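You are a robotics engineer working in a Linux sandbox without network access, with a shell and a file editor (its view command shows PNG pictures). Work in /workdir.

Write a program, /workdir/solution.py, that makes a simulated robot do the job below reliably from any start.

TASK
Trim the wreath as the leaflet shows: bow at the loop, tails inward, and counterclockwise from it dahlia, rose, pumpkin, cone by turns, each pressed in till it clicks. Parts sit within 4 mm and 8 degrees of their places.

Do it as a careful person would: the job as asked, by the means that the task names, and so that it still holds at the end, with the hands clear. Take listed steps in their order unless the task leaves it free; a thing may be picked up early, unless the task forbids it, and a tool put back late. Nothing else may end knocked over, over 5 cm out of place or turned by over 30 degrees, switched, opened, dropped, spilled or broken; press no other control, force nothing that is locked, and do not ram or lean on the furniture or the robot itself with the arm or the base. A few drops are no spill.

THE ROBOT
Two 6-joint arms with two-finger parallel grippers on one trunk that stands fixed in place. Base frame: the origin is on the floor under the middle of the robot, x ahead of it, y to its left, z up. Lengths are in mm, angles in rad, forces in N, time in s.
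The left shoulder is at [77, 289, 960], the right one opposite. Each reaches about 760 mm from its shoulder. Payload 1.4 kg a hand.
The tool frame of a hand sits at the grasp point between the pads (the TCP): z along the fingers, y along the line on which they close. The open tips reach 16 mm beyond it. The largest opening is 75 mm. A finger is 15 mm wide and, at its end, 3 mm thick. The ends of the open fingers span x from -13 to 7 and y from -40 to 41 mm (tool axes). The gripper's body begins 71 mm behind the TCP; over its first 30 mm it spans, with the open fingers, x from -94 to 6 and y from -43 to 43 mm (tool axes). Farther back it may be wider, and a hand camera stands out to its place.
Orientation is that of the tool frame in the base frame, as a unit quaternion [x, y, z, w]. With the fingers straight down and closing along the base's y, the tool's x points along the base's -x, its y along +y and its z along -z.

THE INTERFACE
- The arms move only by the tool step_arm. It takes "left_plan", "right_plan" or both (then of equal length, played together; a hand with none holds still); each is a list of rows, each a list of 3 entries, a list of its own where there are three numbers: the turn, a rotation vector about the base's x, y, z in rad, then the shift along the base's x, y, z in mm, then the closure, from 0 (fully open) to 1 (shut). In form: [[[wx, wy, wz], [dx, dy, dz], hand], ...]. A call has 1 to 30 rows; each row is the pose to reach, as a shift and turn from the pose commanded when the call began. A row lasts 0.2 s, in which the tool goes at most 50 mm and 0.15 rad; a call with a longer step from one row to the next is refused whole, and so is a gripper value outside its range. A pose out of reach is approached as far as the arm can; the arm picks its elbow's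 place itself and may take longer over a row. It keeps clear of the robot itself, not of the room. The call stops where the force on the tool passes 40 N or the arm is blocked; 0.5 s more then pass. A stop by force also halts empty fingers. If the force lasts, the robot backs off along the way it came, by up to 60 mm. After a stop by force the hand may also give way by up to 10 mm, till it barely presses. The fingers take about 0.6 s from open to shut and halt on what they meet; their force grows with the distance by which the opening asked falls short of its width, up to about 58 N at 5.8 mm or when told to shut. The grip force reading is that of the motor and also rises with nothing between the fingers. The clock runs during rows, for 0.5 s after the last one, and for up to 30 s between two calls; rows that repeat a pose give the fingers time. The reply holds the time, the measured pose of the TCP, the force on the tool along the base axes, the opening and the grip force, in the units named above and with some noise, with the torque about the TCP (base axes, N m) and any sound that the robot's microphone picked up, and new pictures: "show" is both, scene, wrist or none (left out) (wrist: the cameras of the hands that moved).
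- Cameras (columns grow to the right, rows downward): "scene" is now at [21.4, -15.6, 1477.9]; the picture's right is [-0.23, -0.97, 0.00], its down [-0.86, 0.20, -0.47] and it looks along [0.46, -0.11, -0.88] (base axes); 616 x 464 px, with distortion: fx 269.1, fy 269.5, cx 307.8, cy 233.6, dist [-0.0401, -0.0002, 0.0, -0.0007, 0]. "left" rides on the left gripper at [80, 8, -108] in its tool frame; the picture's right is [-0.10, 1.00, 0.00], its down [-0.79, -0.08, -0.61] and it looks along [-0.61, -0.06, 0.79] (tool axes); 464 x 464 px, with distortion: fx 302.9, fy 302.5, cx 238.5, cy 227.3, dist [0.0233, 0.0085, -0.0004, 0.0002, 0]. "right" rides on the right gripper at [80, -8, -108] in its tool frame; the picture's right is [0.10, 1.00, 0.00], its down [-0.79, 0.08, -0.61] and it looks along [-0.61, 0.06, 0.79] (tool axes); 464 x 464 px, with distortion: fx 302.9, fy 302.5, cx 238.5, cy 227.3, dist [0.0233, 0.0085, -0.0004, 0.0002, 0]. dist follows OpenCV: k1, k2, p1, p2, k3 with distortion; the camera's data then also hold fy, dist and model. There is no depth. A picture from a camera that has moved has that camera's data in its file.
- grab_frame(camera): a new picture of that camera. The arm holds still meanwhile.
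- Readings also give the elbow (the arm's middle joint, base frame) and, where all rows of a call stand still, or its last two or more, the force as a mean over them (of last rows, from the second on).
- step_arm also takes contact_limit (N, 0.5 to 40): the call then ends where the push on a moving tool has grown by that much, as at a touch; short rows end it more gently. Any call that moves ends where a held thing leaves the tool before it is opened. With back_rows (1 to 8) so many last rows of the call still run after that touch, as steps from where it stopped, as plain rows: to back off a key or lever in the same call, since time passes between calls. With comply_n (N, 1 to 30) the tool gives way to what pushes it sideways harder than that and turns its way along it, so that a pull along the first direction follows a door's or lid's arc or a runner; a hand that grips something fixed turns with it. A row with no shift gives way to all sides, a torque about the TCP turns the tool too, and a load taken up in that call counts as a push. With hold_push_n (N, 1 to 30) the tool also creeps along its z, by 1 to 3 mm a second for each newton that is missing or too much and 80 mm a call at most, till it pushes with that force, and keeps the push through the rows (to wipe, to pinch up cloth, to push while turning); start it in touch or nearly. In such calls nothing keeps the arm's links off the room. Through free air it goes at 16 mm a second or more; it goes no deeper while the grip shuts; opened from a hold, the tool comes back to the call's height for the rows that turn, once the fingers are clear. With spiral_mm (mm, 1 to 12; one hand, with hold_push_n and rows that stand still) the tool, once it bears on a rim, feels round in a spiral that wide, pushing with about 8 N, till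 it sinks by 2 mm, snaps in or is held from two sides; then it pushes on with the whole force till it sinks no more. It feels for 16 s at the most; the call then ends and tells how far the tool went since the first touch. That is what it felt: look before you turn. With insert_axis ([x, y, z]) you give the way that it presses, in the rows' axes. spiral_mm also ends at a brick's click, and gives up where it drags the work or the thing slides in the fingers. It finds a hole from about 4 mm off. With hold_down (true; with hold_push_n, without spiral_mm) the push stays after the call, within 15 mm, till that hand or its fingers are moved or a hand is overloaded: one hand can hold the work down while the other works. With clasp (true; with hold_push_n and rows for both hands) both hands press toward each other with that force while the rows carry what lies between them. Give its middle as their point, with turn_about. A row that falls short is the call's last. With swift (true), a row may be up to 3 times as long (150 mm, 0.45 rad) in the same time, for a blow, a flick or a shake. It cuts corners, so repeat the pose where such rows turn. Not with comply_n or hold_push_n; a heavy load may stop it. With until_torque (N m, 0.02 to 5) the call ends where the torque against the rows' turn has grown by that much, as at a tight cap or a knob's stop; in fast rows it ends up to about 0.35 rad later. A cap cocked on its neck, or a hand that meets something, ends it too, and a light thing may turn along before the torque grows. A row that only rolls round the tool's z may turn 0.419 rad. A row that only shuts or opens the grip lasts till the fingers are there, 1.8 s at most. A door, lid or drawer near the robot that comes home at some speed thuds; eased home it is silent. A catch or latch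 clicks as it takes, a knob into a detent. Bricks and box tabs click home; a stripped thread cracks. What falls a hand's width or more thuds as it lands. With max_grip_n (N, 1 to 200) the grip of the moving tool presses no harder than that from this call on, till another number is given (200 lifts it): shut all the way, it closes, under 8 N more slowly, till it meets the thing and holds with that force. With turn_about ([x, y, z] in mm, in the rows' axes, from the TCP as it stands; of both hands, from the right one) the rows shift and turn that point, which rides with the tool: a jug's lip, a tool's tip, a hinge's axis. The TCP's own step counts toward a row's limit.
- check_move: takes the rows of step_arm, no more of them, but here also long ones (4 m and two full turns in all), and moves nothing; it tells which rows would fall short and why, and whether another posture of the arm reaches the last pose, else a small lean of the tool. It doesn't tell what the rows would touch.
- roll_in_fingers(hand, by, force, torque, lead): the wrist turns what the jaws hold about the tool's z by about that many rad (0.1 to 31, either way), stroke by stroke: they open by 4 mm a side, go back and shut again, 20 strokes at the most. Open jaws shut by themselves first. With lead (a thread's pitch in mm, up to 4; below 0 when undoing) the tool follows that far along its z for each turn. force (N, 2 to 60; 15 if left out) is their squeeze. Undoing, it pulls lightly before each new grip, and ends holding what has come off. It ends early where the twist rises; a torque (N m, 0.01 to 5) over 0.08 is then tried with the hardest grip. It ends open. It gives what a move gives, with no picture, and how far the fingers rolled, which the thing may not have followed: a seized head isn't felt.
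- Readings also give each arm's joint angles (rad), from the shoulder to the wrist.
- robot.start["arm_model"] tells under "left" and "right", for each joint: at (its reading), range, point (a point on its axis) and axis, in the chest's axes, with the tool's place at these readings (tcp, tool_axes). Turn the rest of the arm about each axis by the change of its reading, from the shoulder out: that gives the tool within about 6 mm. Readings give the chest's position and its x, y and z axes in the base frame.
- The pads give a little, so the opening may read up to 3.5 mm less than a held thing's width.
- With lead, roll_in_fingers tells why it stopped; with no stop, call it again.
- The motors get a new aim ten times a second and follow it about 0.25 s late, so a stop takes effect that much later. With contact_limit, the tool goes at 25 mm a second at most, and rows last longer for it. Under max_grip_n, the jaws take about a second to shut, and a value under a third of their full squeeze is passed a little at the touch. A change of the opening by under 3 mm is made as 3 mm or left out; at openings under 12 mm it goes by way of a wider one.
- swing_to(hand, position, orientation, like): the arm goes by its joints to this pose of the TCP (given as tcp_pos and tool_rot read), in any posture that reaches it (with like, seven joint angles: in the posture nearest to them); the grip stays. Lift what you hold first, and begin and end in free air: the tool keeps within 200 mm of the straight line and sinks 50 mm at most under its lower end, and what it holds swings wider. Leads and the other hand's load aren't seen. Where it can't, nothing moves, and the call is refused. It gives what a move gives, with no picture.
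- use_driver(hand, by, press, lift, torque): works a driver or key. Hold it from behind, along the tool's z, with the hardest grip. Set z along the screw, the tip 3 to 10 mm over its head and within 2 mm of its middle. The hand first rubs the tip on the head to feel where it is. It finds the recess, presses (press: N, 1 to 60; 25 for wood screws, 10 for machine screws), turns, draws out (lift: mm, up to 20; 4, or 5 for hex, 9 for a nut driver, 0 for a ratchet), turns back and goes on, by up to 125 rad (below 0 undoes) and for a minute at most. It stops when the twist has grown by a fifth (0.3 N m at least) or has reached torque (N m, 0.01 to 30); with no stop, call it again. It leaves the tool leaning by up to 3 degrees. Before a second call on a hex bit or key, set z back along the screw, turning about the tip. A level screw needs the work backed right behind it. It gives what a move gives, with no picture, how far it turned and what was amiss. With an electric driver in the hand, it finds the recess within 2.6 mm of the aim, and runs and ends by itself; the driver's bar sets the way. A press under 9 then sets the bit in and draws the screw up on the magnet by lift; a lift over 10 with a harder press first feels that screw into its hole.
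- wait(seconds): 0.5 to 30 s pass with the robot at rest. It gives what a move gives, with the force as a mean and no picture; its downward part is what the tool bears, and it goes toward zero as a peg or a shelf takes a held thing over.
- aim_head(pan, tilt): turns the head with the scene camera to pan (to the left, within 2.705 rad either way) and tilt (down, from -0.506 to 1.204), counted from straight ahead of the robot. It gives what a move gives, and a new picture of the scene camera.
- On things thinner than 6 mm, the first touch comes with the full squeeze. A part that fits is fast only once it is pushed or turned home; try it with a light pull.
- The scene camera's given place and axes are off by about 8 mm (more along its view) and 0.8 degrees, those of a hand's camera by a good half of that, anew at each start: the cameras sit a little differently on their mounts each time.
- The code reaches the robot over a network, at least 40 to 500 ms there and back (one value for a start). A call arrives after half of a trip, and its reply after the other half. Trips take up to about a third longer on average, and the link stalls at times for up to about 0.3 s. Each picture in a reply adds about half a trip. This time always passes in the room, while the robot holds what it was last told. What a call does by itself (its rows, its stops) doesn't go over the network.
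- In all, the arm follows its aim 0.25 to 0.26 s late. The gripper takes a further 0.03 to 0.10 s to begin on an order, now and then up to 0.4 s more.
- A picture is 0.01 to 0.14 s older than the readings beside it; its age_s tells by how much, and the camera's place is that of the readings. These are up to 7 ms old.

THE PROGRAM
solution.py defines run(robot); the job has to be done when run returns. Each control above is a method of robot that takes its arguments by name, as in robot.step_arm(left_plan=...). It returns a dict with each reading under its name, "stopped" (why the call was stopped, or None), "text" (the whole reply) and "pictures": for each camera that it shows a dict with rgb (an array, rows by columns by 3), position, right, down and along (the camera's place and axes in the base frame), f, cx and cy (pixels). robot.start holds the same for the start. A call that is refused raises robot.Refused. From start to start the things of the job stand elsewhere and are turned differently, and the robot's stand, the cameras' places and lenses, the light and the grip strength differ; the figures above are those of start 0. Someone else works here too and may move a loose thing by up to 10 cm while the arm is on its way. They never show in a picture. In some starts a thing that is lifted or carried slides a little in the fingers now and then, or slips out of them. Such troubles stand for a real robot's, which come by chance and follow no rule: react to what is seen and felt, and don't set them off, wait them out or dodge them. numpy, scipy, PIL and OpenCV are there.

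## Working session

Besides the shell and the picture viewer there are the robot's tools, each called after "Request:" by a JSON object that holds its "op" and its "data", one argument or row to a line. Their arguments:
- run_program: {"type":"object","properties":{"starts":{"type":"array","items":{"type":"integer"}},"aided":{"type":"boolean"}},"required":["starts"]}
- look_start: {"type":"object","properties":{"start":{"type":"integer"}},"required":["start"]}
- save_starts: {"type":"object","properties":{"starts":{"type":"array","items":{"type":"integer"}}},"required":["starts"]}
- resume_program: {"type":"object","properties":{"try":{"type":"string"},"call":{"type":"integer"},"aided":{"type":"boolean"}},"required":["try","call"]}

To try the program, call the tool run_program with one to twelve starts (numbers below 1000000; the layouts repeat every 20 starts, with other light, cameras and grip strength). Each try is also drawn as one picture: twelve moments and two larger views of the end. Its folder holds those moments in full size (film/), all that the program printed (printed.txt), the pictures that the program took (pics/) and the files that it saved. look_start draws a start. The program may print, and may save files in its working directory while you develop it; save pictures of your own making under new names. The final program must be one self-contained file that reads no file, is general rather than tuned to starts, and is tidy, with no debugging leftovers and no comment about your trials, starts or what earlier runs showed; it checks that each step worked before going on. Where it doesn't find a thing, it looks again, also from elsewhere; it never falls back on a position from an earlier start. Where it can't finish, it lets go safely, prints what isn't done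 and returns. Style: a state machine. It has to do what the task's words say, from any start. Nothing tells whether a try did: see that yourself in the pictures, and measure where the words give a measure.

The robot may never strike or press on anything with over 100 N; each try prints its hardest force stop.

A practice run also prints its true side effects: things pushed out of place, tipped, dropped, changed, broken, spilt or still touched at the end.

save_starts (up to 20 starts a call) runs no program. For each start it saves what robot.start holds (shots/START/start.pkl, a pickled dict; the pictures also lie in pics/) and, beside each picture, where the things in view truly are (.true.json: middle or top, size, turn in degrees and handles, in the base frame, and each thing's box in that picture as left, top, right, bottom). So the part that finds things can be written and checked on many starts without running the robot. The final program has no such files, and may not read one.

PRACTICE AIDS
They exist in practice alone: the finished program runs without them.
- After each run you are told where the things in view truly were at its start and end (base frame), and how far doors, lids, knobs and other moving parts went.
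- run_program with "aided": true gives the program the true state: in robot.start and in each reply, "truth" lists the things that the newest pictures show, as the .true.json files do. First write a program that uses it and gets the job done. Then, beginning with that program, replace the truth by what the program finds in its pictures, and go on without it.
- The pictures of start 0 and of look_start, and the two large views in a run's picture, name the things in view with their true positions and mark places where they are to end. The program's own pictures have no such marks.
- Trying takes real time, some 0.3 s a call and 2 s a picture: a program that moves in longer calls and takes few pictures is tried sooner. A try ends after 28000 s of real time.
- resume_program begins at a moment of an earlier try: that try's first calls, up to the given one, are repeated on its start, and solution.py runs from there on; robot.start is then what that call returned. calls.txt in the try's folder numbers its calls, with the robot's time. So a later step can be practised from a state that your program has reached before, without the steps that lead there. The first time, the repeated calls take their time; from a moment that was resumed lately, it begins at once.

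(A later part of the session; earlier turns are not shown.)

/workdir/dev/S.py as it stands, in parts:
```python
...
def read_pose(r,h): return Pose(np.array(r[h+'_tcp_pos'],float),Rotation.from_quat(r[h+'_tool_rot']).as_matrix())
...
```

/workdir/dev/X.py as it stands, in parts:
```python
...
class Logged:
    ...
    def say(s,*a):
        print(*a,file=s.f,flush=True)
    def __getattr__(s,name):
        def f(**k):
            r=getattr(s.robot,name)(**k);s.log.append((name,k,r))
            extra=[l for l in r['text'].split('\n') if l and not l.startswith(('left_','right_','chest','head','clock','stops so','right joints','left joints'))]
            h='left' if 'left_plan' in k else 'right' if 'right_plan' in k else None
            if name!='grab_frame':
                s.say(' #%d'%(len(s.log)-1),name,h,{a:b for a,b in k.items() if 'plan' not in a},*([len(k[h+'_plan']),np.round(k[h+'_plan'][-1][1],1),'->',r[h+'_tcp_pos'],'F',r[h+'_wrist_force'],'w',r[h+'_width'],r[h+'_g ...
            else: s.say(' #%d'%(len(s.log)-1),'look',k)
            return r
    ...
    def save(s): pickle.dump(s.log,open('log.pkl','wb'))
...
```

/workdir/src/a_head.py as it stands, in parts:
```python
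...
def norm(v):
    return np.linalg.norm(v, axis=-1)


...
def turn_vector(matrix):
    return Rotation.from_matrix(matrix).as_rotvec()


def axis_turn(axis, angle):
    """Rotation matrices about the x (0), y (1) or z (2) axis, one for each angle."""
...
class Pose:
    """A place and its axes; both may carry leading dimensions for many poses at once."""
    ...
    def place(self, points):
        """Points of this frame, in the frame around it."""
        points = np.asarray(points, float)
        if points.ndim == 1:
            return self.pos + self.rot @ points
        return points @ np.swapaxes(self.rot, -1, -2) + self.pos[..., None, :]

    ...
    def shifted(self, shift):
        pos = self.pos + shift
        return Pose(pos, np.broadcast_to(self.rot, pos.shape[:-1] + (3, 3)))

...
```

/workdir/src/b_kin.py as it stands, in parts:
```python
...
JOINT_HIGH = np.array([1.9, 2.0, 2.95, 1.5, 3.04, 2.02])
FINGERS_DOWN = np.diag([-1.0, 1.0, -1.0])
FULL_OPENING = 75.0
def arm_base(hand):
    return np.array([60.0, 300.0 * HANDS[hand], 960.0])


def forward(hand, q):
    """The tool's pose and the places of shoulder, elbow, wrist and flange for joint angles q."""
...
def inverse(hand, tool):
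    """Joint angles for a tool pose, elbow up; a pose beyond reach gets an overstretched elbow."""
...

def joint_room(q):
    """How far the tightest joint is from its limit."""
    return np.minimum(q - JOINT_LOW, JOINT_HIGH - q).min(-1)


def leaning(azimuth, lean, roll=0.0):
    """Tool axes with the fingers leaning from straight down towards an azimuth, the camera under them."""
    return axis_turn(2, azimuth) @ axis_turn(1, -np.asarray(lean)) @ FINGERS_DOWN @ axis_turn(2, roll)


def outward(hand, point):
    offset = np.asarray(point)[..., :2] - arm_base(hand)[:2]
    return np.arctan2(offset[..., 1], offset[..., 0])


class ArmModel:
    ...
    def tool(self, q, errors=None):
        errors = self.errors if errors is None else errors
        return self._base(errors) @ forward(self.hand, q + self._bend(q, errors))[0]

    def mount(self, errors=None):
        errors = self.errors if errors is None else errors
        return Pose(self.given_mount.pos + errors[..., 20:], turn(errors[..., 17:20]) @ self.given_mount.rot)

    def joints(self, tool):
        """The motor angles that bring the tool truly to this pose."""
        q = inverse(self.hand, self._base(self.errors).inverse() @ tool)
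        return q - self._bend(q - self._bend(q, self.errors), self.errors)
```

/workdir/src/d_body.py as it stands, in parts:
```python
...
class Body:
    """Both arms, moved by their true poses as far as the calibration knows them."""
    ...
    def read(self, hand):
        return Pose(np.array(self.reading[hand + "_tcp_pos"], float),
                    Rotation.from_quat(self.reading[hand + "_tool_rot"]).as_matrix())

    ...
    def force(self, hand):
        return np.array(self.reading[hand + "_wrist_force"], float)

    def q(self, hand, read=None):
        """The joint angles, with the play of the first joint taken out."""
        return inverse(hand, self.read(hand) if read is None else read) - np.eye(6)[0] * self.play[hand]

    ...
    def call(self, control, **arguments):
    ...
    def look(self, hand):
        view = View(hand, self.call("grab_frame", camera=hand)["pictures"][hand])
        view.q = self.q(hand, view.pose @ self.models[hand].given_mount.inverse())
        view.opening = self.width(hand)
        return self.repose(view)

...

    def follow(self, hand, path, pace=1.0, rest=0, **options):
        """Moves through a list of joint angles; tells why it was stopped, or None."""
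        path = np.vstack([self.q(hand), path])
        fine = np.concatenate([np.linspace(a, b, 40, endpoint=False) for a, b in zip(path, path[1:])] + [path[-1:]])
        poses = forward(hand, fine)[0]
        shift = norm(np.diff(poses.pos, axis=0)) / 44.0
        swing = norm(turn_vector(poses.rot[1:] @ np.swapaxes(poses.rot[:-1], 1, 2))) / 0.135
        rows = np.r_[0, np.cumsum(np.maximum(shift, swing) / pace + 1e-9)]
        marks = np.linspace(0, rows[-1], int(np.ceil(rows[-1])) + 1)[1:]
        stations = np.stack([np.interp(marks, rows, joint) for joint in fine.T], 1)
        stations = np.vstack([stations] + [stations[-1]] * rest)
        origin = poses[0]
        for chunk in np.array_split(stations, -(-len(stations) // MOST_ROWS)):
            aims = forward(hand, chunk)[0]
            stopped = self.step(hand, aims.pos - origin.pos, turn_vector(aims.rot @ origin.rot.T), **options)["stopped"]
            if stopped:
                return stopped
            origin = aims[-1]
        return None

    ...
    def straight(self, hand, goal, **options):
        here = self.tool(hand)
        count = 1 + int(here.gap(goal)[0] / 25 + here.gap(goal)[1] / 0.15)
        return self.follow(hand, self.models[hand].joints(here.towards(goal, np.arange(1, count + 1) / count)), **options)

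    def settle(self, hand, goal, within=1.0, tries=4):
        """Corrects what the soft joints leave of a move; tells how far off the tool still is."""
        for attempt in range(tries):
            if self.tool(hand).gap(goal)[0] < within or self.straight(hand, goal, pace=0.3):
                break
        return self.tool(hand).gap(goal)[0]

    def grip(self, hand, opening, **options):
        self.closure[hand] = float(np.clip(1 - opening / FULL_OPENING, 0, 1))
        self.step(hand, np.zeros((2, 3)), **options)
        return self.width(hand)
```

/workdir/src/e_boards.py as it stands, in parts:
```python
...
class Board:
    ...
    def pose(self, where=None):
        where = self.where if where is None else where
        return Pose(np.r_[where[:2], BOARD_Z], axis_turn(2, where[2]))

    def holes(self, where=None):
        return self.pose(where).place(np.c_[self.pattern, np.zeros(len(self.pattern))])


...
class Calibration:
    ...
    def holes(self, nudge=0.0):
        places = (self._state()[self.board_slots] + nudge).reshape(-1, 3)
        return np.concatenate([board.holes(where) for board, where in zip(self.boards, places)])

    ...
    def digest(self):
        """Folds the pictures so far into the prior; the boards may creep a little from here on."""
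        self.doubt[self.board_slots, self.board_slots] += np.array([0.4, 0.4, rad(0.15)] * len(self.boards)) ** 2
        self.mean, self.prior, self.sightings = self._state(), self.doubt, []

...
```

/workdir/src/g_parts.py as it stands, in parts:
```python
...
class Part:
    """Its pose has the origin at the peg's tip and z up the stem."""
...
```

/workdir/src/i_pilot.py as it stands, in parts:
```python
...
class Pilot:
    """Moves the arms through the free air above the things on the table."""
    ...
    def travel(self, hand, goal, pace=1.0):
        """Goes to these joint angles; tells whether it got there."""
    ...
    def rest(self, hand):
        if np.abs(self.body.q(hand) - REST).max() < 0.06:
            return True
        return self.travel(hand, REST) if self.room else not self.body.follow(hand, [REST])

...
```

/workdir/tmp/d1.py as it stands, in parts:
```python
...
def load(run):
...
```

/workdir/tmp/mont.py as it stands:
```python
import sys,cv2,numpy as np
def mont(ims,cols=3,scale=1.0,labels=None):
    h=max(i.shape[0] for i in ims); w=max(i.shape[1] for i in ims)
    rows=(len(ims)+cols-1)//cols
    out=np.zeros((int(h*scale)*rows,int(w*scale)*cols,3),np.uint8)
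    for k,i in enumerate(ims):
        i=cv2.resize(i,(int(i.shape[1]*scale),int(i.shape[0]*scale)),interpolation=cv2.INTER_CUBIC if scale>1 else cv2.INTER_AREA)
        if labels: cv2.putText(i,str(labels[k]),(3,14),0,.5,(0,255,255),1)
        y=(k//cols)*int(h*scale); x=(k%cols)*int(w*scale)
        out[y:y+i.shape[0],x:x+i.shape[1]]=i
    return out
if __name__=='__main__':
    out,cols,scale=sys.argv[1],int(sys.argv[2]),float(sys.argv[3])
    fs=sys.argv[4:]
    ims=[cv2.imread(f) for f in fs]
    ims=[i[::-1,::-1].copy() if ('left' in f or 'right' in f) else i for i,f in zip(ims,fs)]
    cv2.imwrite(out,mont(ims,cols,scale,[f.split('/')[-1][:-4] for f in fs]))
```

```bash
cd /workdir && sed -i "s/h='left' if 'left_plan' in k else 'right' if 'right_plan' in k else None/h=None if name!='step_arm' else 'left' if 'left_plan' in k else 'right'/" dev/X.py && grep -E "^\[|tips|holes" runs/010_start7/dev.txt | cut -c1-150 | awk '/holes/{printf $0" ";next}{print}' | cut -c1-200 | head -3; cat > tmp/e1.py <<'EOF'
from d5 import *
def axes(h,q):
    s=HANDS[h];tool,J=forward(h,q);r=axis_turn(2,-s*q[0]);ay=r[:,1]
    r4=r@axis_turn(1,q[1]+q[2]-np.pi/2+q[3])
    return tool,[arm_base(h),J[0],J[1],J[2],J[3],J[3]],[-s*UP,ay,ay,ay,s*r4[:,2],-s*tool.rot[:,2]]
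L=pickle.load(open('/workdir/runs/010_start7/log.pkl','rb'))
for line in open('/workdir/runs/010_start7/dev.txt'):
    if line.startswith('PUSH'):
        i=int(line.split()[1]);h='left' if 'left_plan' in L[i][1] else 'right';P=read_pose(L[i-1][2],h);P0=P;print(h,inverse(h,P))
        for n,k,r in L[i:i+9]:
            P=P.shifted(k[h+'_plan'][-1][1]);Q=read_pose(r,h);q=inverse(h,Q);tool,O,A=axes(h,q);F=np.array(r[h+'_wrist_force']);M=np.array(r[h+'_wrist_torque'])
            tau=np.array([a@(np.cross(tool.pos-o,F)/1000+M) for o,a in zip(O,A)]);dq=q-inverse(h,P)
            print((P.pos-P0.pos)[2].round(),Q.pos-P0.pos,np.degrees(turn_vector(Q.rot@P0.rot.T)).round(1),'F',F,'dq',(dq*1000).round(),'tau',tau,r['stopped'])
            if r['stopped']: print(r['text'][:600]);break
EOF
python3 tmp/e1.py
```

```text
[491.   67.5   0. ] [array([500. , 337.5,   0. ]), array([ 501. , -214.5,    0. ])] [ 542. -350.    0.] [791.  132.5   0.1] -458.0 300.0
holes [ 3  4  6  7  2  1  8  9  0 10 16 12 14 13] [ 0.37  0.53  1.27  1.19  1.49 -0.95] holes [ 4 16  5 15 14  6 12  7  8 10 11  9] [ 0.3  -0.2   2.41  0.3   1.24 -1.97] holes [ 1  8  9 10] [ 0.98 -0.
holes [11 13 12 10 14  9 15  8 16  7  4  2  1  3] [ 0.63  0.89  0.66  1.43  1.49 -0.39] holes [11 16  0 10  1  9  2  8  3  4  6  7  5 20 18] [ 1.25  0.47  1.79  0.43  2.34 -0.58] holes [ 1 12  2  3 11
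right [0.21 1.07 0.98 0.89 1.61 0.04]
-8.0 [ 1.   0.4 -5.6] [ 0.  -0.2  0.1] F [ 1.  -0.8  0.6] dq [ 1. -3. -4.  3.  0. -2.] tau [-0.5  -0.43 -0.39 -0.19  0.17 -0.04] None
-16.0 [ 0.7  0.2 -6.8] [ 0.  -0.1  0. ] F [-0.1  0.4  4.3] dq [  0. -12. -14.  24.   0.   0.] tau [ 0.23 -2.05 -1.05  0.   -0.04 -0.01] None
-24.0 [ 0.7  0.3 -7.7] [ 0.  -0.1  0. ] F [-2.8 -0.5  6.9] dq [  0. -23. -22.  43.   0.   0.] tau [ 0.03 -2.77 -0.81  0.7  -0.03 -0.  ] None
-32.0 [ 0.8  0.3 -8. ] [ 0.  -0.1  0. ] F [-0.3  0.1  8.7] dq [  0. -35. -30.  63.   0.   0.] tau [ 0.1  -4.1  -2.04  0.07 -0.01 -0.02] None
-40.0 [ 0.9  0.  -8.5] [ 0.  -0.1  0. ] F [-2.3  0.6 11.7] dq [ -0. -48. -35.  81.   0.  -0.] tau [ 0.52 -5.17 -2.18  0.54 -0.11  0.03] None
-48.0 [ 0.9  0.  -8.9] [ 0.  -0.1  0. ] F [-3.1 -1.3 13.5] dq [ -0. -62. -39.  99.   0.  -0.] tau [-0.32 -5.81 -2.25  0.83  0.12 -0.06] None
-32.0 [ 0.6  0.3 -7.8] [ 0.  -0.4  0. ] F [-1.   0.   8.6] dq [  1. -42. -17.  53.   1.   0.] tau [ 0.08 -3.88 -1.76  0.27 -0.01  0.02] None
-16.0 [ 0.4  0.1 -6.6] [ 0.  -0.4  0. ] F [-0.2 -1.3  2.5] dq [  0. -19.  -1.  14.   1.  -0.] tau [-0.62 -1.1  -0.46  0.12  0.23 -0.06] None
0.0 [-1.1 -0.1 -1.7] [-0.1  0.2  0.1] F [-1.2 -1.1  0.1] dq [ 1.  2.  3. -1.  1. -1.] tau [-0.41  0.19  0.39  0.33  0.13 -0.05] None
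right [ 0.17  0.43  2.4  -0.42  1.57  0.67]
-8.0 [ 0.5  0.5 -3.2] [ 0.1 -0.3 -0. ] F [-2.5 -1.2  6.5] dq [  1. -17.   0.  12.   1.   1.] tau [-0.21 -1.95 -0.58 -0.32 -0.07  0.02] None
-16.0 [ 0.2  1.1 -4.3] [ 0.5 -0.7  0.2] F [-9.3 -4.  12.5] dq [ -1. -44.   7.  24.  -8.   1.] tau [-0.65 -2.86  0.91  0.34 -0.04 -0.07] None
-24.0 [ 0.2  1.3 -5.1] [ 1.1 -0.7  0.4] F [-13.7  -5.9  22. ] dq [ -6. -71.   7.  49. -21.   2.] tau [-0.95 -5.51  0.47  0.04 -0.23  0.01] None
-32.0 [-1.6  2.8 -2.7] [ 2.8 -0.5  1.1] F [-0.3 -0.5  0.8] dq [ -17. -112.   14.   82.  -58.    5.] tau [-0.14 -0.22 -0.04 -0.02  0.    0.  ] stopped in row 4 (right hand): the force on the tool passed its limit at 41 N (the readings are from after the stop); the commanded pose is now the measured one
clock: 130.3
left_tcp_pos: [487.8, 299.7, 1262.4]
left_tool_rot: [0.002, 0.719, -0.001, 0.695]
left_wrist_force: [0.2, 0.5, 0.1]
left_mean force: [0.57, -0.3, -0.17]
left_wrist_torque: [0.01, -0.04, 0.02]
left_width: 75.1
left_grasp_force: 0.0
left_joint angles: [-0.002, -0.243, 0.0, 1.651, 0.195, 1.564, -0.002]
left_elbow: [16.9, 300.0, 1215.9]
right_tcp_pos: [445.5, -201.8, 782.0]
right_tool_rot: [0.227, 0.902, 0.174, 0.324]
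right_wrist_force: [-0.3, -0.5, 0.8]
right_mean force: [-21.57, -9.31, 32.36]
right_wrist_torque: [0.03, 0.02, 0.02]
right_width: 0.0
right_grasp_force: 0.0
right_joint 
left [-0.13  0.71  1.69  0.75  1.57 -0.02]
-8.0 [ 1.5  0.  -5.9] [ 0.  -0.2 -0.1] F [0.5 0.  2.3] dq [ 1. -3. -5.  4. -0. -1.] tau [ 0.06 -0.9  -0.6  -0.05  0.01 -0.04] None
-16.0 [ 1.6  0.2 -6.4] [ 0.  -0.2 -0.1] F [0.4 0.3 5.9] dq [  0. -20. -11.  27.  -0.  -2.] tau [-0.1  -2.1  -1.15  0.13  0.03 -0.  ] None
-24.0 [ 1.5  0.6 -6.8] [ 0.  -0.2 -0.1] F [-0.2 -0.2 10.3] dq [ -1. -37. -16.  49.  -0.  -3.] tau [ 0.09 -3.44 -1.59  0.52 -0.04 -0.02] None
-32.0 [ 1.5  0.5 -7.3] [ 0.  -0.1 -0.1] F [-2.2 -1.3 13.1] dq [ -1. -53. -22.  73.  -0.  -3.] tau [ 0.39 -4.02 -1.26  1.12 -0.18  0.02] None
-40.0 [ 1.5  0.5 -7.9] [ 0.  -0.1 -0.1] F [-1.7 -1.2 16.4] dq [ -1. -71. -24.  94.  -0.  -3.] tau [ 0.3  -5.27 -2.02  1.11 -0.16  0.09] None
-48.0 [ 1.6  0.7 -8.3] [-0.   0.2 -0.1] F [-2.  -0.7 20. ] dq [ -1. -85. -35. 124.   0.  -3.] tau [ 0.19 -6.55 -2.6   1.26 -0.06 -0.01] None
-32.0 [ 1.7  0.2 -7.3] [-0.   0.1 -0.1] F [-0.1 -0.3 14.4] dq [  0. -49. -28.  80.   0.  -2.] tau [ 0.1  -4.95 -2.39  0.59 -0.03  0.01] None
-16.0 [ 1.7  0.6 -6.4] [-0.1  0.1 -0.1] F [1.2 0.7 6. ] dq [ -1. -14. -20.  36.  -2.  -3.] tau [-0.16 -2.3  -1.5  -0.07  0.1  -0.06] None
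0.0 [-0.9  0.1 -4.3] [-0.1  0.6 -0.1] F [ 0.5  0.  -0.6] dq [-1. 15. -5. -0. -1. -3.] tau [ 0.07  0.14 -0.06 -0.12 -0.01 -0.05] None
```

```bash
cd /workdir && grep CALIB runs/010_start7/dev.txt; python3 - <<'EOF'
s=open('src/b_kin.py').read()
s=s.replace('''def joint_room''','''def joint_strain(hand, q, point, force):
    """How far beyond q the soft joints have to be aimed for a point of the tool to push with this force."""
    poses = forward(hand, q + np.vstack([np.zeros(6), 1e-4 * np.eye(6)]))[0]
    places = poses.place(point)
    return (places[1:] - places[0]) @ force / 1e-4 / JOINT_STIFFNESS


def joint_room''')
s=s.replace("FINGERS_DOWN = ","JOINT_STIFFNESS = 1000 * np.array([80.0, 80.0, 80.0, 10.0, 10.0, 10.0])\nFINGERS_DOWN = ")
open('src/b_kin.py','w').write(s)
s=open('src/d_body.py').read()
s=s.replace('''    def follow(self, hand, path, pace=1.0, rest=0, **options):
        """Moves through a list of joint angles; tells why it was stopped, or None."""
        path = np.vstack([self.q(hand), path])
''','''    def follow(self, hand, path, pace=1.0, rest=0, start=None, **options):
        """Moves through a list of joint angles; tells why it was stopped, or None.

        The path counts from where the arm is, or, while it pushes, from the start it was aimed at.
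        """
        path = np.vstack([self.q(hand) if start is None else start, path])
''')
open('src/d_body.py','w').write(s)
EOF
cat > solution.py <<'EOF'
import sys; sys.path.insert(0,'/workdir/dev')
from X import *
def run(robot):
    R=Logged(robot)
    try:
        b=Body.__new__(Body);b.robot=R;b.reading=dict(robot.start);b.closure=dict.fromkeys(HANDS,0.)
        b.models,C,room,b.play=pickle.load(open('/workdir/runs/010_start7/state.pkl','rb'));P=Pilot(b);P.room=room
        def local(h):
            v=b.look(h);n=C.add(v);C.digest();fix=v.tool@b.models[h].mount()@v.pose.inverse();R.say('holes',len(n),'fix',fix.place(v.tool.pos)-v.tool.pos);return fix
        for h,kind,xy,lean,hole,offs in (('left',PUMPKIN,(375,305),20,7,(4,2.5,1.5,-1.5,0)),('right',DAHLIA,(376,-246),30,13,(3,2,1,0)),('right',CONE,(375,-165),10,12,(2,0)),('left',ROSE,(458,306),40,2,(2,0))):
            R.say('=====',kind.name);m=b.models[h];H=C.holes();j=norm(H[:,:2]-xy).argmin()
            part=Pose(H[j]-12*UP,np.eye(3));rot=leaning(outward(h,H[j]),rad(lean));G=Pose(part.place(kind.waist*UP)-rot[:,2]*5,rot)
            P.travel(h,m.joints(G.shifted([0,0,80])));fix=local(h);part=fix@Pose(C.holes()[j]-12*UP,np.eye(3));G=Pose(part.place(kind.waist*UP)-rot[:,2]*5,rot)
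            b.straight(h,G,pace=.5);R.say('settle',b.settle(h,G,.8));b.grip(h,0);held=b.tool(h).inverse()@part;R.say('held',held.place(kind.waist*UP));b.look(h)
            held.pos[1]-=held.place(kind.waist*UP)[1]
            b.straight(h,b.tool(h).shifted([0,0,90]),pace=.4);P.loads[h]=Part(kind,held)
            def goal(fix,off):
                p=room.ring.holes()[hole];yaw=outward(h,p)-outward(h,H[j]);return (fix@Pose(p+off,axis_turn(2,yaw)))@held.inverse()
            P.travel(h,m.joints(goal(Pose(np.zeros(3),np.eye(3)),[0,0,80])));b.straight(h,goal(Pose(np.zeros(3),np.eye(3)),[0,0,12]),pace=.5);fix=local(h)
            def tip(): return (b.tool(h)@held).pos-fix.place(room.ring.holes()[hole])
            for o in offs:
                G=goal(fix,[0,o,2.5]);b.straight(h,G,pace=.3);b.settle(h,G,.6);R.say('above',tip())
                q0=b.q(h);q1=m.joints(b.tool(h).shifted([0,0,-tip()[2]-6]));aim=q1+joint_strain(h,q1,held.pos,-2*UP)
                b.follow(h,[aim],pace=.1,rest=1);R.say('PECK',o,tip(),b.force(h))
                if tip()[2]<-3: break
                b.follow(h,[q0],pace=.2,start=aim)
            b.look(h)
            for F in (5,8,12,16,20,25):
                q1=b.q(h);new=q1+joint_strain(h,q1,held.pos,-F*UP);b.follow(h,[new],pace=.15,start=aim,rest=1);aim=new
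                R.say('PRESS',F,tip(),b.force(h),np.degrees(turn_vector(b.tool(h).rot@G.rot.T)))
            b.look(h);b.follow(h,[b.q(h)],pace=.3,start=aim,rest=1);R.say('relaxed',tip(),b.force(h))
            if kind is PUMPKIN:
                aim=b.q(h)
                for F in (3,6):
                    q1=b.q(h);new=q1+joint_strain(h,q1,held.pos,F*UP);b.follow(h,[new],pace=.15,start=aim,rest=1);aim=new;R.say('PULL',F,tip(),b.force(h))
                b.follow(h,[b.q(h)],pace=.3,start=aim,rest=1)
            b.grip(h,kind.width+16);P.loads[h]=None;b.straight(h,b.tool(h).shifted([0,0,80]),pace=.5);b.look(h);b.grip(h,75);P.rest(h)
        L=Pose(np.array([400.,0,950]),leaning(rad(-70),rad(60)));P.travel('left',b.models['left'].joints(L))
        G=Pose(np.array([400.,-160,950]),leaning(rad(80),rad(75),rad(90)));P.travel('right',b.models['right'].joints(G))
        r=b.call('check_move',right_plan=[[[0,0,0],[0,10.*i,0],0.] for i in range(1,19)]);R.say(r['text'])
    finally: R.save()
EOF
```

```text
CALIBRATED 41
```

```bash
cd /workdir; ls; ls src dev runs | head -80
```

```text
dev
pics
runs
shots
solution.py
src
start0
tmp
dev:
S.py
X.py
__pycache__
build.py
exp1.py
holes.py
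lib0.py

runs:
002_start1
003_start0
004_start0
004_start1
004_start19
004_start7
005_start2
006_start3
007_start7
008_start0
008_start13
008_start3
008_start4
008_start7
009_start7
010_start7

src:
a_head.py
b_kin.py
c_cam.py
d_body.py
e_boards.py
f_room.py
g_parts.py
h_space.py
i_pilot.py
```

```bash
cd /workdir; cat solution.py; cat dev/X.py; cat dev/S.py; cat dev/build.py; cat dev/exp1.py
```

```text
import sys; sys.path.insert(0,'/workdir/dev')
from X import *
def run(robot):
    R=Logged(robot)
    try:
        b=Body.__new__(Body);b.robot=R;b.reading=dict(robot.start);b.closure=dict.fromkeys(HANDS,0.)
        b.models,C,room,b.play=pickle.load(open('/workdir/runs/010_start7/state.pkl','rb'));P=Pilot(b);P.room=room
        def local(h):
            v=b.look(h);n=C.add(v);C.digest();fix=v.tool@b.models[h].mount()@v.pose.inverse();R.say('holes',len(n),'fix',fix.place(v.tool.pos)-v.tool.pos);return fix
        for h,kind,xy,lean,hole,offs in (('left',PUMPKIN,(375,305),20,7,(4,2.5,1.5,-1.5,0)),('right',DAHLIA,(376,-246),30,13,(3,2,1,0)),('right',CONE,(375,-165),10,12,(2,0)),('left',ROSE,(458,306),40,2,(2,0))):
            R.say('=====',kind.name);m=b.models[h];H=C.holes();j=norm(H[:,:2]-xy).argmin()
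            part=Pose(H[j]-12*UP,np.eye(3));rot=leaning(outward(h,H[j]),rad(lean));G=Pose(part.place(kind.waist*UP)-rot[:,2]*5,rot)
            P.travel(h,m.joints(G.shifted([0,0,80])));fix=local(h);part=fix@Pose(C.holes()[j]-12*UP,np.eye(3));G=Pose(part.place(kind.waist*UP)-rot[:,2]*5,rot)
            b.straight(h,G,pace=.5);R.say('settle',b.settle(h,G,.8));b.grip(h,0);held=b.tool(h).inverse()@part;R.say('held',held.place(kind.waist*UP));b.look(h)
            held.pos[1]-=held.place(kind.waist*UP)[1]
            b.straight(h,b.tool(h).shifted([0,0,90]),pace=.4);P.loads[h]=Part(kind,held)
            def goal(fix,off):
                p=room.ring.holes()[hole];yaw=outward(h,p)-outward(h,H[j]);return (fix@Pose(p+off,axis_turn(2,yaw)))@held.inverse()
            P.travel(h,m.joints(goal(Pose(np.zeros(3),np.eye(3)),[0,0,80])));b.straight(h,goal(Pose(np.zeros(3),np.eye(3)),[0,0,12]),pace=.5);fix=local(h)
            def tip(): return (b.tool(h)@held).pos-fix.place(room.ring.holes()[hole])
            for o in offs:
                G=goal(fix,[0,o,2.5]);b.straight(h,G,pace=.3);b.settle(h,G,.6);R.say('above',tip())
                q0=b.q(h);q1=m.joints(b.tool(h).shifted([0,0,-tip()[2]-6]));aim=q1+joint_strain(h,q1,held.pos,-2*UP)
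                b.follow(h,[aim],pace=.1,rest=1);R.say('PECK',o,tip(),b.force(h))
                if tip()[2]<-3: break
                b.follow(h,[q0],pace=.2,start=aim)
            b.look(h)
            for F in (5,8,12,16,20,25):
                q1=b.q(h);new=q1+joint_strain(h,q1,held.pos,-F*UP);b.follow(h,[new],pace=.15,start=aim,rest=1);aim=new
                R.say('PRESS',F,tip(),b.force(h),np.degrees(turn_vector(b.tool(h).rot@G.rot.T)))
            b.look(h);b.follow(h,[b.q(h)],pace=.3,start=aim,rest=1);R.say('relaxed',tip(),b.force(h))
            if kind is PUMPKIN:
                aim=b.q(h)
                for F in (3,6):
                    q1=b.q(h);new=q1+joint_strain(h,q1,held.pos,F*UP);b.follow(h,[new],pace=.15,start=aim,rest=1);aim=new;R.say('PULL',F,tip(),b.force(h))
                b.follow(h,[b.q(h)],pace=.3,start=aim,rest=1)
            b.grip(h,kind.width+16);P.loads[h]=None;b.straight(h,b.tool(h).shifted([0,0,80]),pace=.5);b.look(h);b.grip(h,75);P.rest(h)
        L=Pose(np.array([400.,0,950]),leaning(rad(-70),rad(60)));P.travel('left',b.models['left'].joints(L))
        G=Pose(np.array([400.,-160,950]),leaning(rad(80),rad(75),rad(90)));P.travel('right',b.models['right'].joints(G))
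        r=b.call('check_move',right_plan=[[[0,0,0],[0,10.*i,0],0.] for i in range(1,19)]);R.say(r['text'])
    finally: R.save()
"""dev helpers for experiments"""
import sys;sys.path.insert(0,'/workdir/dev')
from S import *
class Logged:
    def __init__(s,robot):
        s.robot=robot;s.start=robot.start;s.Refused=robot.Refused;s.log=[('start',{},robot.start)];s.f=open('dev.txt','w')
    def say(s,*a):
        print(*a,file=s.f,flush=True)
    def __getattr__(s,name):
        def f(**k):
            r=getattr(s.robot,name)(**k);s.log.append((name,k,r))
            extra=[l for l in r['text'].split('\n') if l and not l.startswith(('left_','right_','chest','head','clock','stops so','right joints','left joints'))]
            h=None if name!='step_arm' else 'left' if 'left_plan' in k else 'right'
            if name!='grab_frame':
                s.say(' #%d'%(len(s.log)-1),name,h,{a:b for a,b in k.items() if 'plan' not in a},*([len(k[h+'_plan']),np.round(k[h+'_plan'][-1][1],1),'->',r[h+'_tcp_pos'],'F',r[h+'_wrist_force'],'w',r[h+'_width'],r[h+'_grasp_force']] if h else []),'t',r.get('clock'),extra)
            else: s.say(' #%d'%(len(s.log)-1),'look',k)
            return r
        return f
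    def save(s): pickle.dump(s.log,open('log.pkl','wb'))
def lookat(b,h,target,dist,lean,roll=0,az=None,px=(0,-.25)):
    R=leaning(outward(h,target) if az is None else az,rad(lean),rad(roll));m=b.models[h].mount()
    return Pose(np.array(target)-R@(m.pos+m.rot@unit([px[0],px[1],1])*dist),R)
def swing(b,h,P,**k):
    q=b.models[h].joints(P)
    if joint_room(q)<-0.03: b.robot.say('UNREACHABLE',h,P.pos,q);return 'unreachable'
    return b.follow(h,[q],**k)
def park(b,h):
    p=np.array([230,300*HANDS[h],1050.]);swing(b,h,Pose(p,leaning(0,rad(20))))
def calibrate(b):
    ring=true_ring(b.robot.start);C=Calibration(b.models,[ring]);c=np.r_[ring.where[:2],758]
    park(b,'left');park(b,'right')
    for h,s in HANDS.items():
        vs=[]
        for lean,roll,daz,dist in ((-5,0,0,330),(10,60,0,260),(-5,-60,0,260),(15,0,.9*s,250),(25,0,-.6*s,250),(20,-30*s,1.3*s,230)):
            if swing(b,h,lookat(b,h,c,dist,lean,roll,outward(h,c)+daz),rest=1): continue
            v=b.look(h);n=C.add(v);vs.append(v);b.robot.say('holes',n)
        px=find_fingertips(vs,b.models[h].given_mount)
        if px is not None: C.fingertips[h]=(vs[0],FINGERTIPS,px);C.solve()
        park(b,h)
    pickle.dump(({h:(b.models[h].errors,b.models[h].given_mount.pos,b.models[h].given_mount.rot) for h in HANDS},ring.where,b.robot.start['truth']),open('cal.pkl','wb'))
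    return ring
def load_cal(b,folder):
    e,w,t=pickle.load(open('/workdir/runs/'+folder+'/cal.pkl','rb'))
    M=b.models if hasattr(b,'models') else b
    for h in HANDS: M[h].errors=e[h][0];M[h].given_mount=Pose(e[h][1],e[h][2])
    return Board(RING_HOLES,w),t
import sys,glob,pickle,time,os
sys.path.insert(0,'/workdir/tmp')
for _f in sorted(glob.glob('/workdir/src/*.py')): exec(compile(open(_f).read(),_f,'exec'))
np.set_printoptions(precision=2,suppress=True,linewidth=170)
from mont import mont
def read_pose(r,h): return Pose(np.array(r[h+'_tcp_pos'],float),Rotation.from_quat(r[h+'_tool_rot']).as_matrix())
def models_of(start): return {h:ArmModel(h,read_pose(start,h).inverse()@given_pose(start['pictures'][h])) for h in HANDS}
def true_ring(start):
    t=[t for t in start['truth'] if 'ring' in t['name']][0];a=rad(t['yaw']+90)
    return Board(RING_HOLES,np.array([t['centre'][0]-21*np.cos(a),t['centre'][1]-21*np.sin(a),a]))
def log_views(L,models):
    play={h:0. for h in HANDS};prev=L[0][2];out=[]
    for i,(n,k,r) in enumerate(L):
        r={**prev,'pictures':{},**r}
        for h in HANDS:
            dq=inverse(h,read_pose(r,h))[0]-inverse(h,read_pose(prev,h))[0];play[h]=np.clip(play[h]+dq,-ArmModel.BASE_PLAY,ArmModel.BASE_PLAY)
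        prev=r
        for c,p in r.get('pictures',{}).items():
            if n=='grab_frame' and c!=k['camera']:continue
            v=View(c,p);v.call=i;v.r=r;v.qs={h:inverse(h,read_pose(r,h))-np.eye(6)[0]*play[h] for h in HANDS}
            if c in HANDS:
                v.q=inverse(c,v.pose@models[c].given_mount.inverse());v.q[0]-=play[c];v.opening=r[c+'_width']
            out.append(v)
    return out
def repose(v,models):
    if v.camera in HANDS: m=models[v.camera];v.tool=m.tool(v.q);v.pose=v.tool@m.mount()
def up(v): return (v.rgb[::-1,::-1,::-1] if v.camera!='scene' else v.rgb[...,::-1]).copy()
import glob,sys
def source(skip=()):
    return '\n\n'.join(open(f).read() for f in sorted(glob.glob('/workdir/src/*.py')) if f.split('/')[-1][0] not in skip)
if __name__=='__main__':
    s=source()
    for extra in sys.argv[1:]: s+='\n\n'+open(extra).read()
    open('/workdir/solution.py','w').write(s)
def spread_out(q, count, first):
    """Indices of joint sets that lie far apart."""
    weights = np.array([1.5, 1.5, 1.5, 1.0, 1.2, 0.6])
    chosen = [first]
    while len(chosen) < min(count, len(q)):
        chosen.append(norm((q[:, None] - q[chosen]) * weights).min(1).argmax())
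    return chosen
def setup(R):
    b=Body(R);P=Pilot(b)
    P.rest('left');P.rest('right')
    scene=View('scene',b.call('aim_head',pan=0.,tilt=1.0)['pictures']['scene'])
    P.room=room=find_room(scene);R.say(room.ring.where,[r.where for r in room.racks],room.block,room.leaflet,room.wall,room.front)
    C=Calibration(b.models,[room.ring]+room.racks)
    for h in HANDS:
        c=room.ring.pose().pos;vs=[]
        q,cams=P.viewpoints(h,c,[230.,290.,350.],margin=35)
        seen=in_open_view(cams.local(room.ring.holes())).sum(1)
        steep=unit(cams.pos-c)[:,2]
        ok=(seen>=8)&(steep>.4);q=q[ok];order=spread_out(q,7,(seen+8*steep)[ok].argmax())
        R.say(h,len(q),'candidates')
        todo=[q[i] for i in order[1:]];path=[q[order[0]]]
        while todo: path.append(todo.pop(int(np.argmin([np.abs(t-path[-1]).max() for t in todo]))))
        for rack in room.racks:
            if (rack.where[1]-room.ring.where[1])*HANDS[h]>0:
                for dx in (-90,90):
                    t=rack.pose().place([dx,0,0]);q,cams=P.viewpoints(h,t,[230.,290.],margin=25)
                    sc=in_open_view(cams.local(C.holes())).sum(1)*.3+in_open_view(cams.local(rack.holes())).sum(1)+8*unit(cams.pos-t)[:,2]
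                    path.append(q[sc.argmax()])
        for g in path:
            if not P.travel(h,g): R.say('NO WAY');continue
            v=b.look(h);n=C.add(v);vs.append(v);R.say('holes',n,g)
        px=find_fingertips(vs,b.models[h].given_mount)
        if px is not None: C.fingertips[h]=(vs[0],FINGERTIPS,px);C.solve()
        P.rest(h)
    return b,P,C,scene
```

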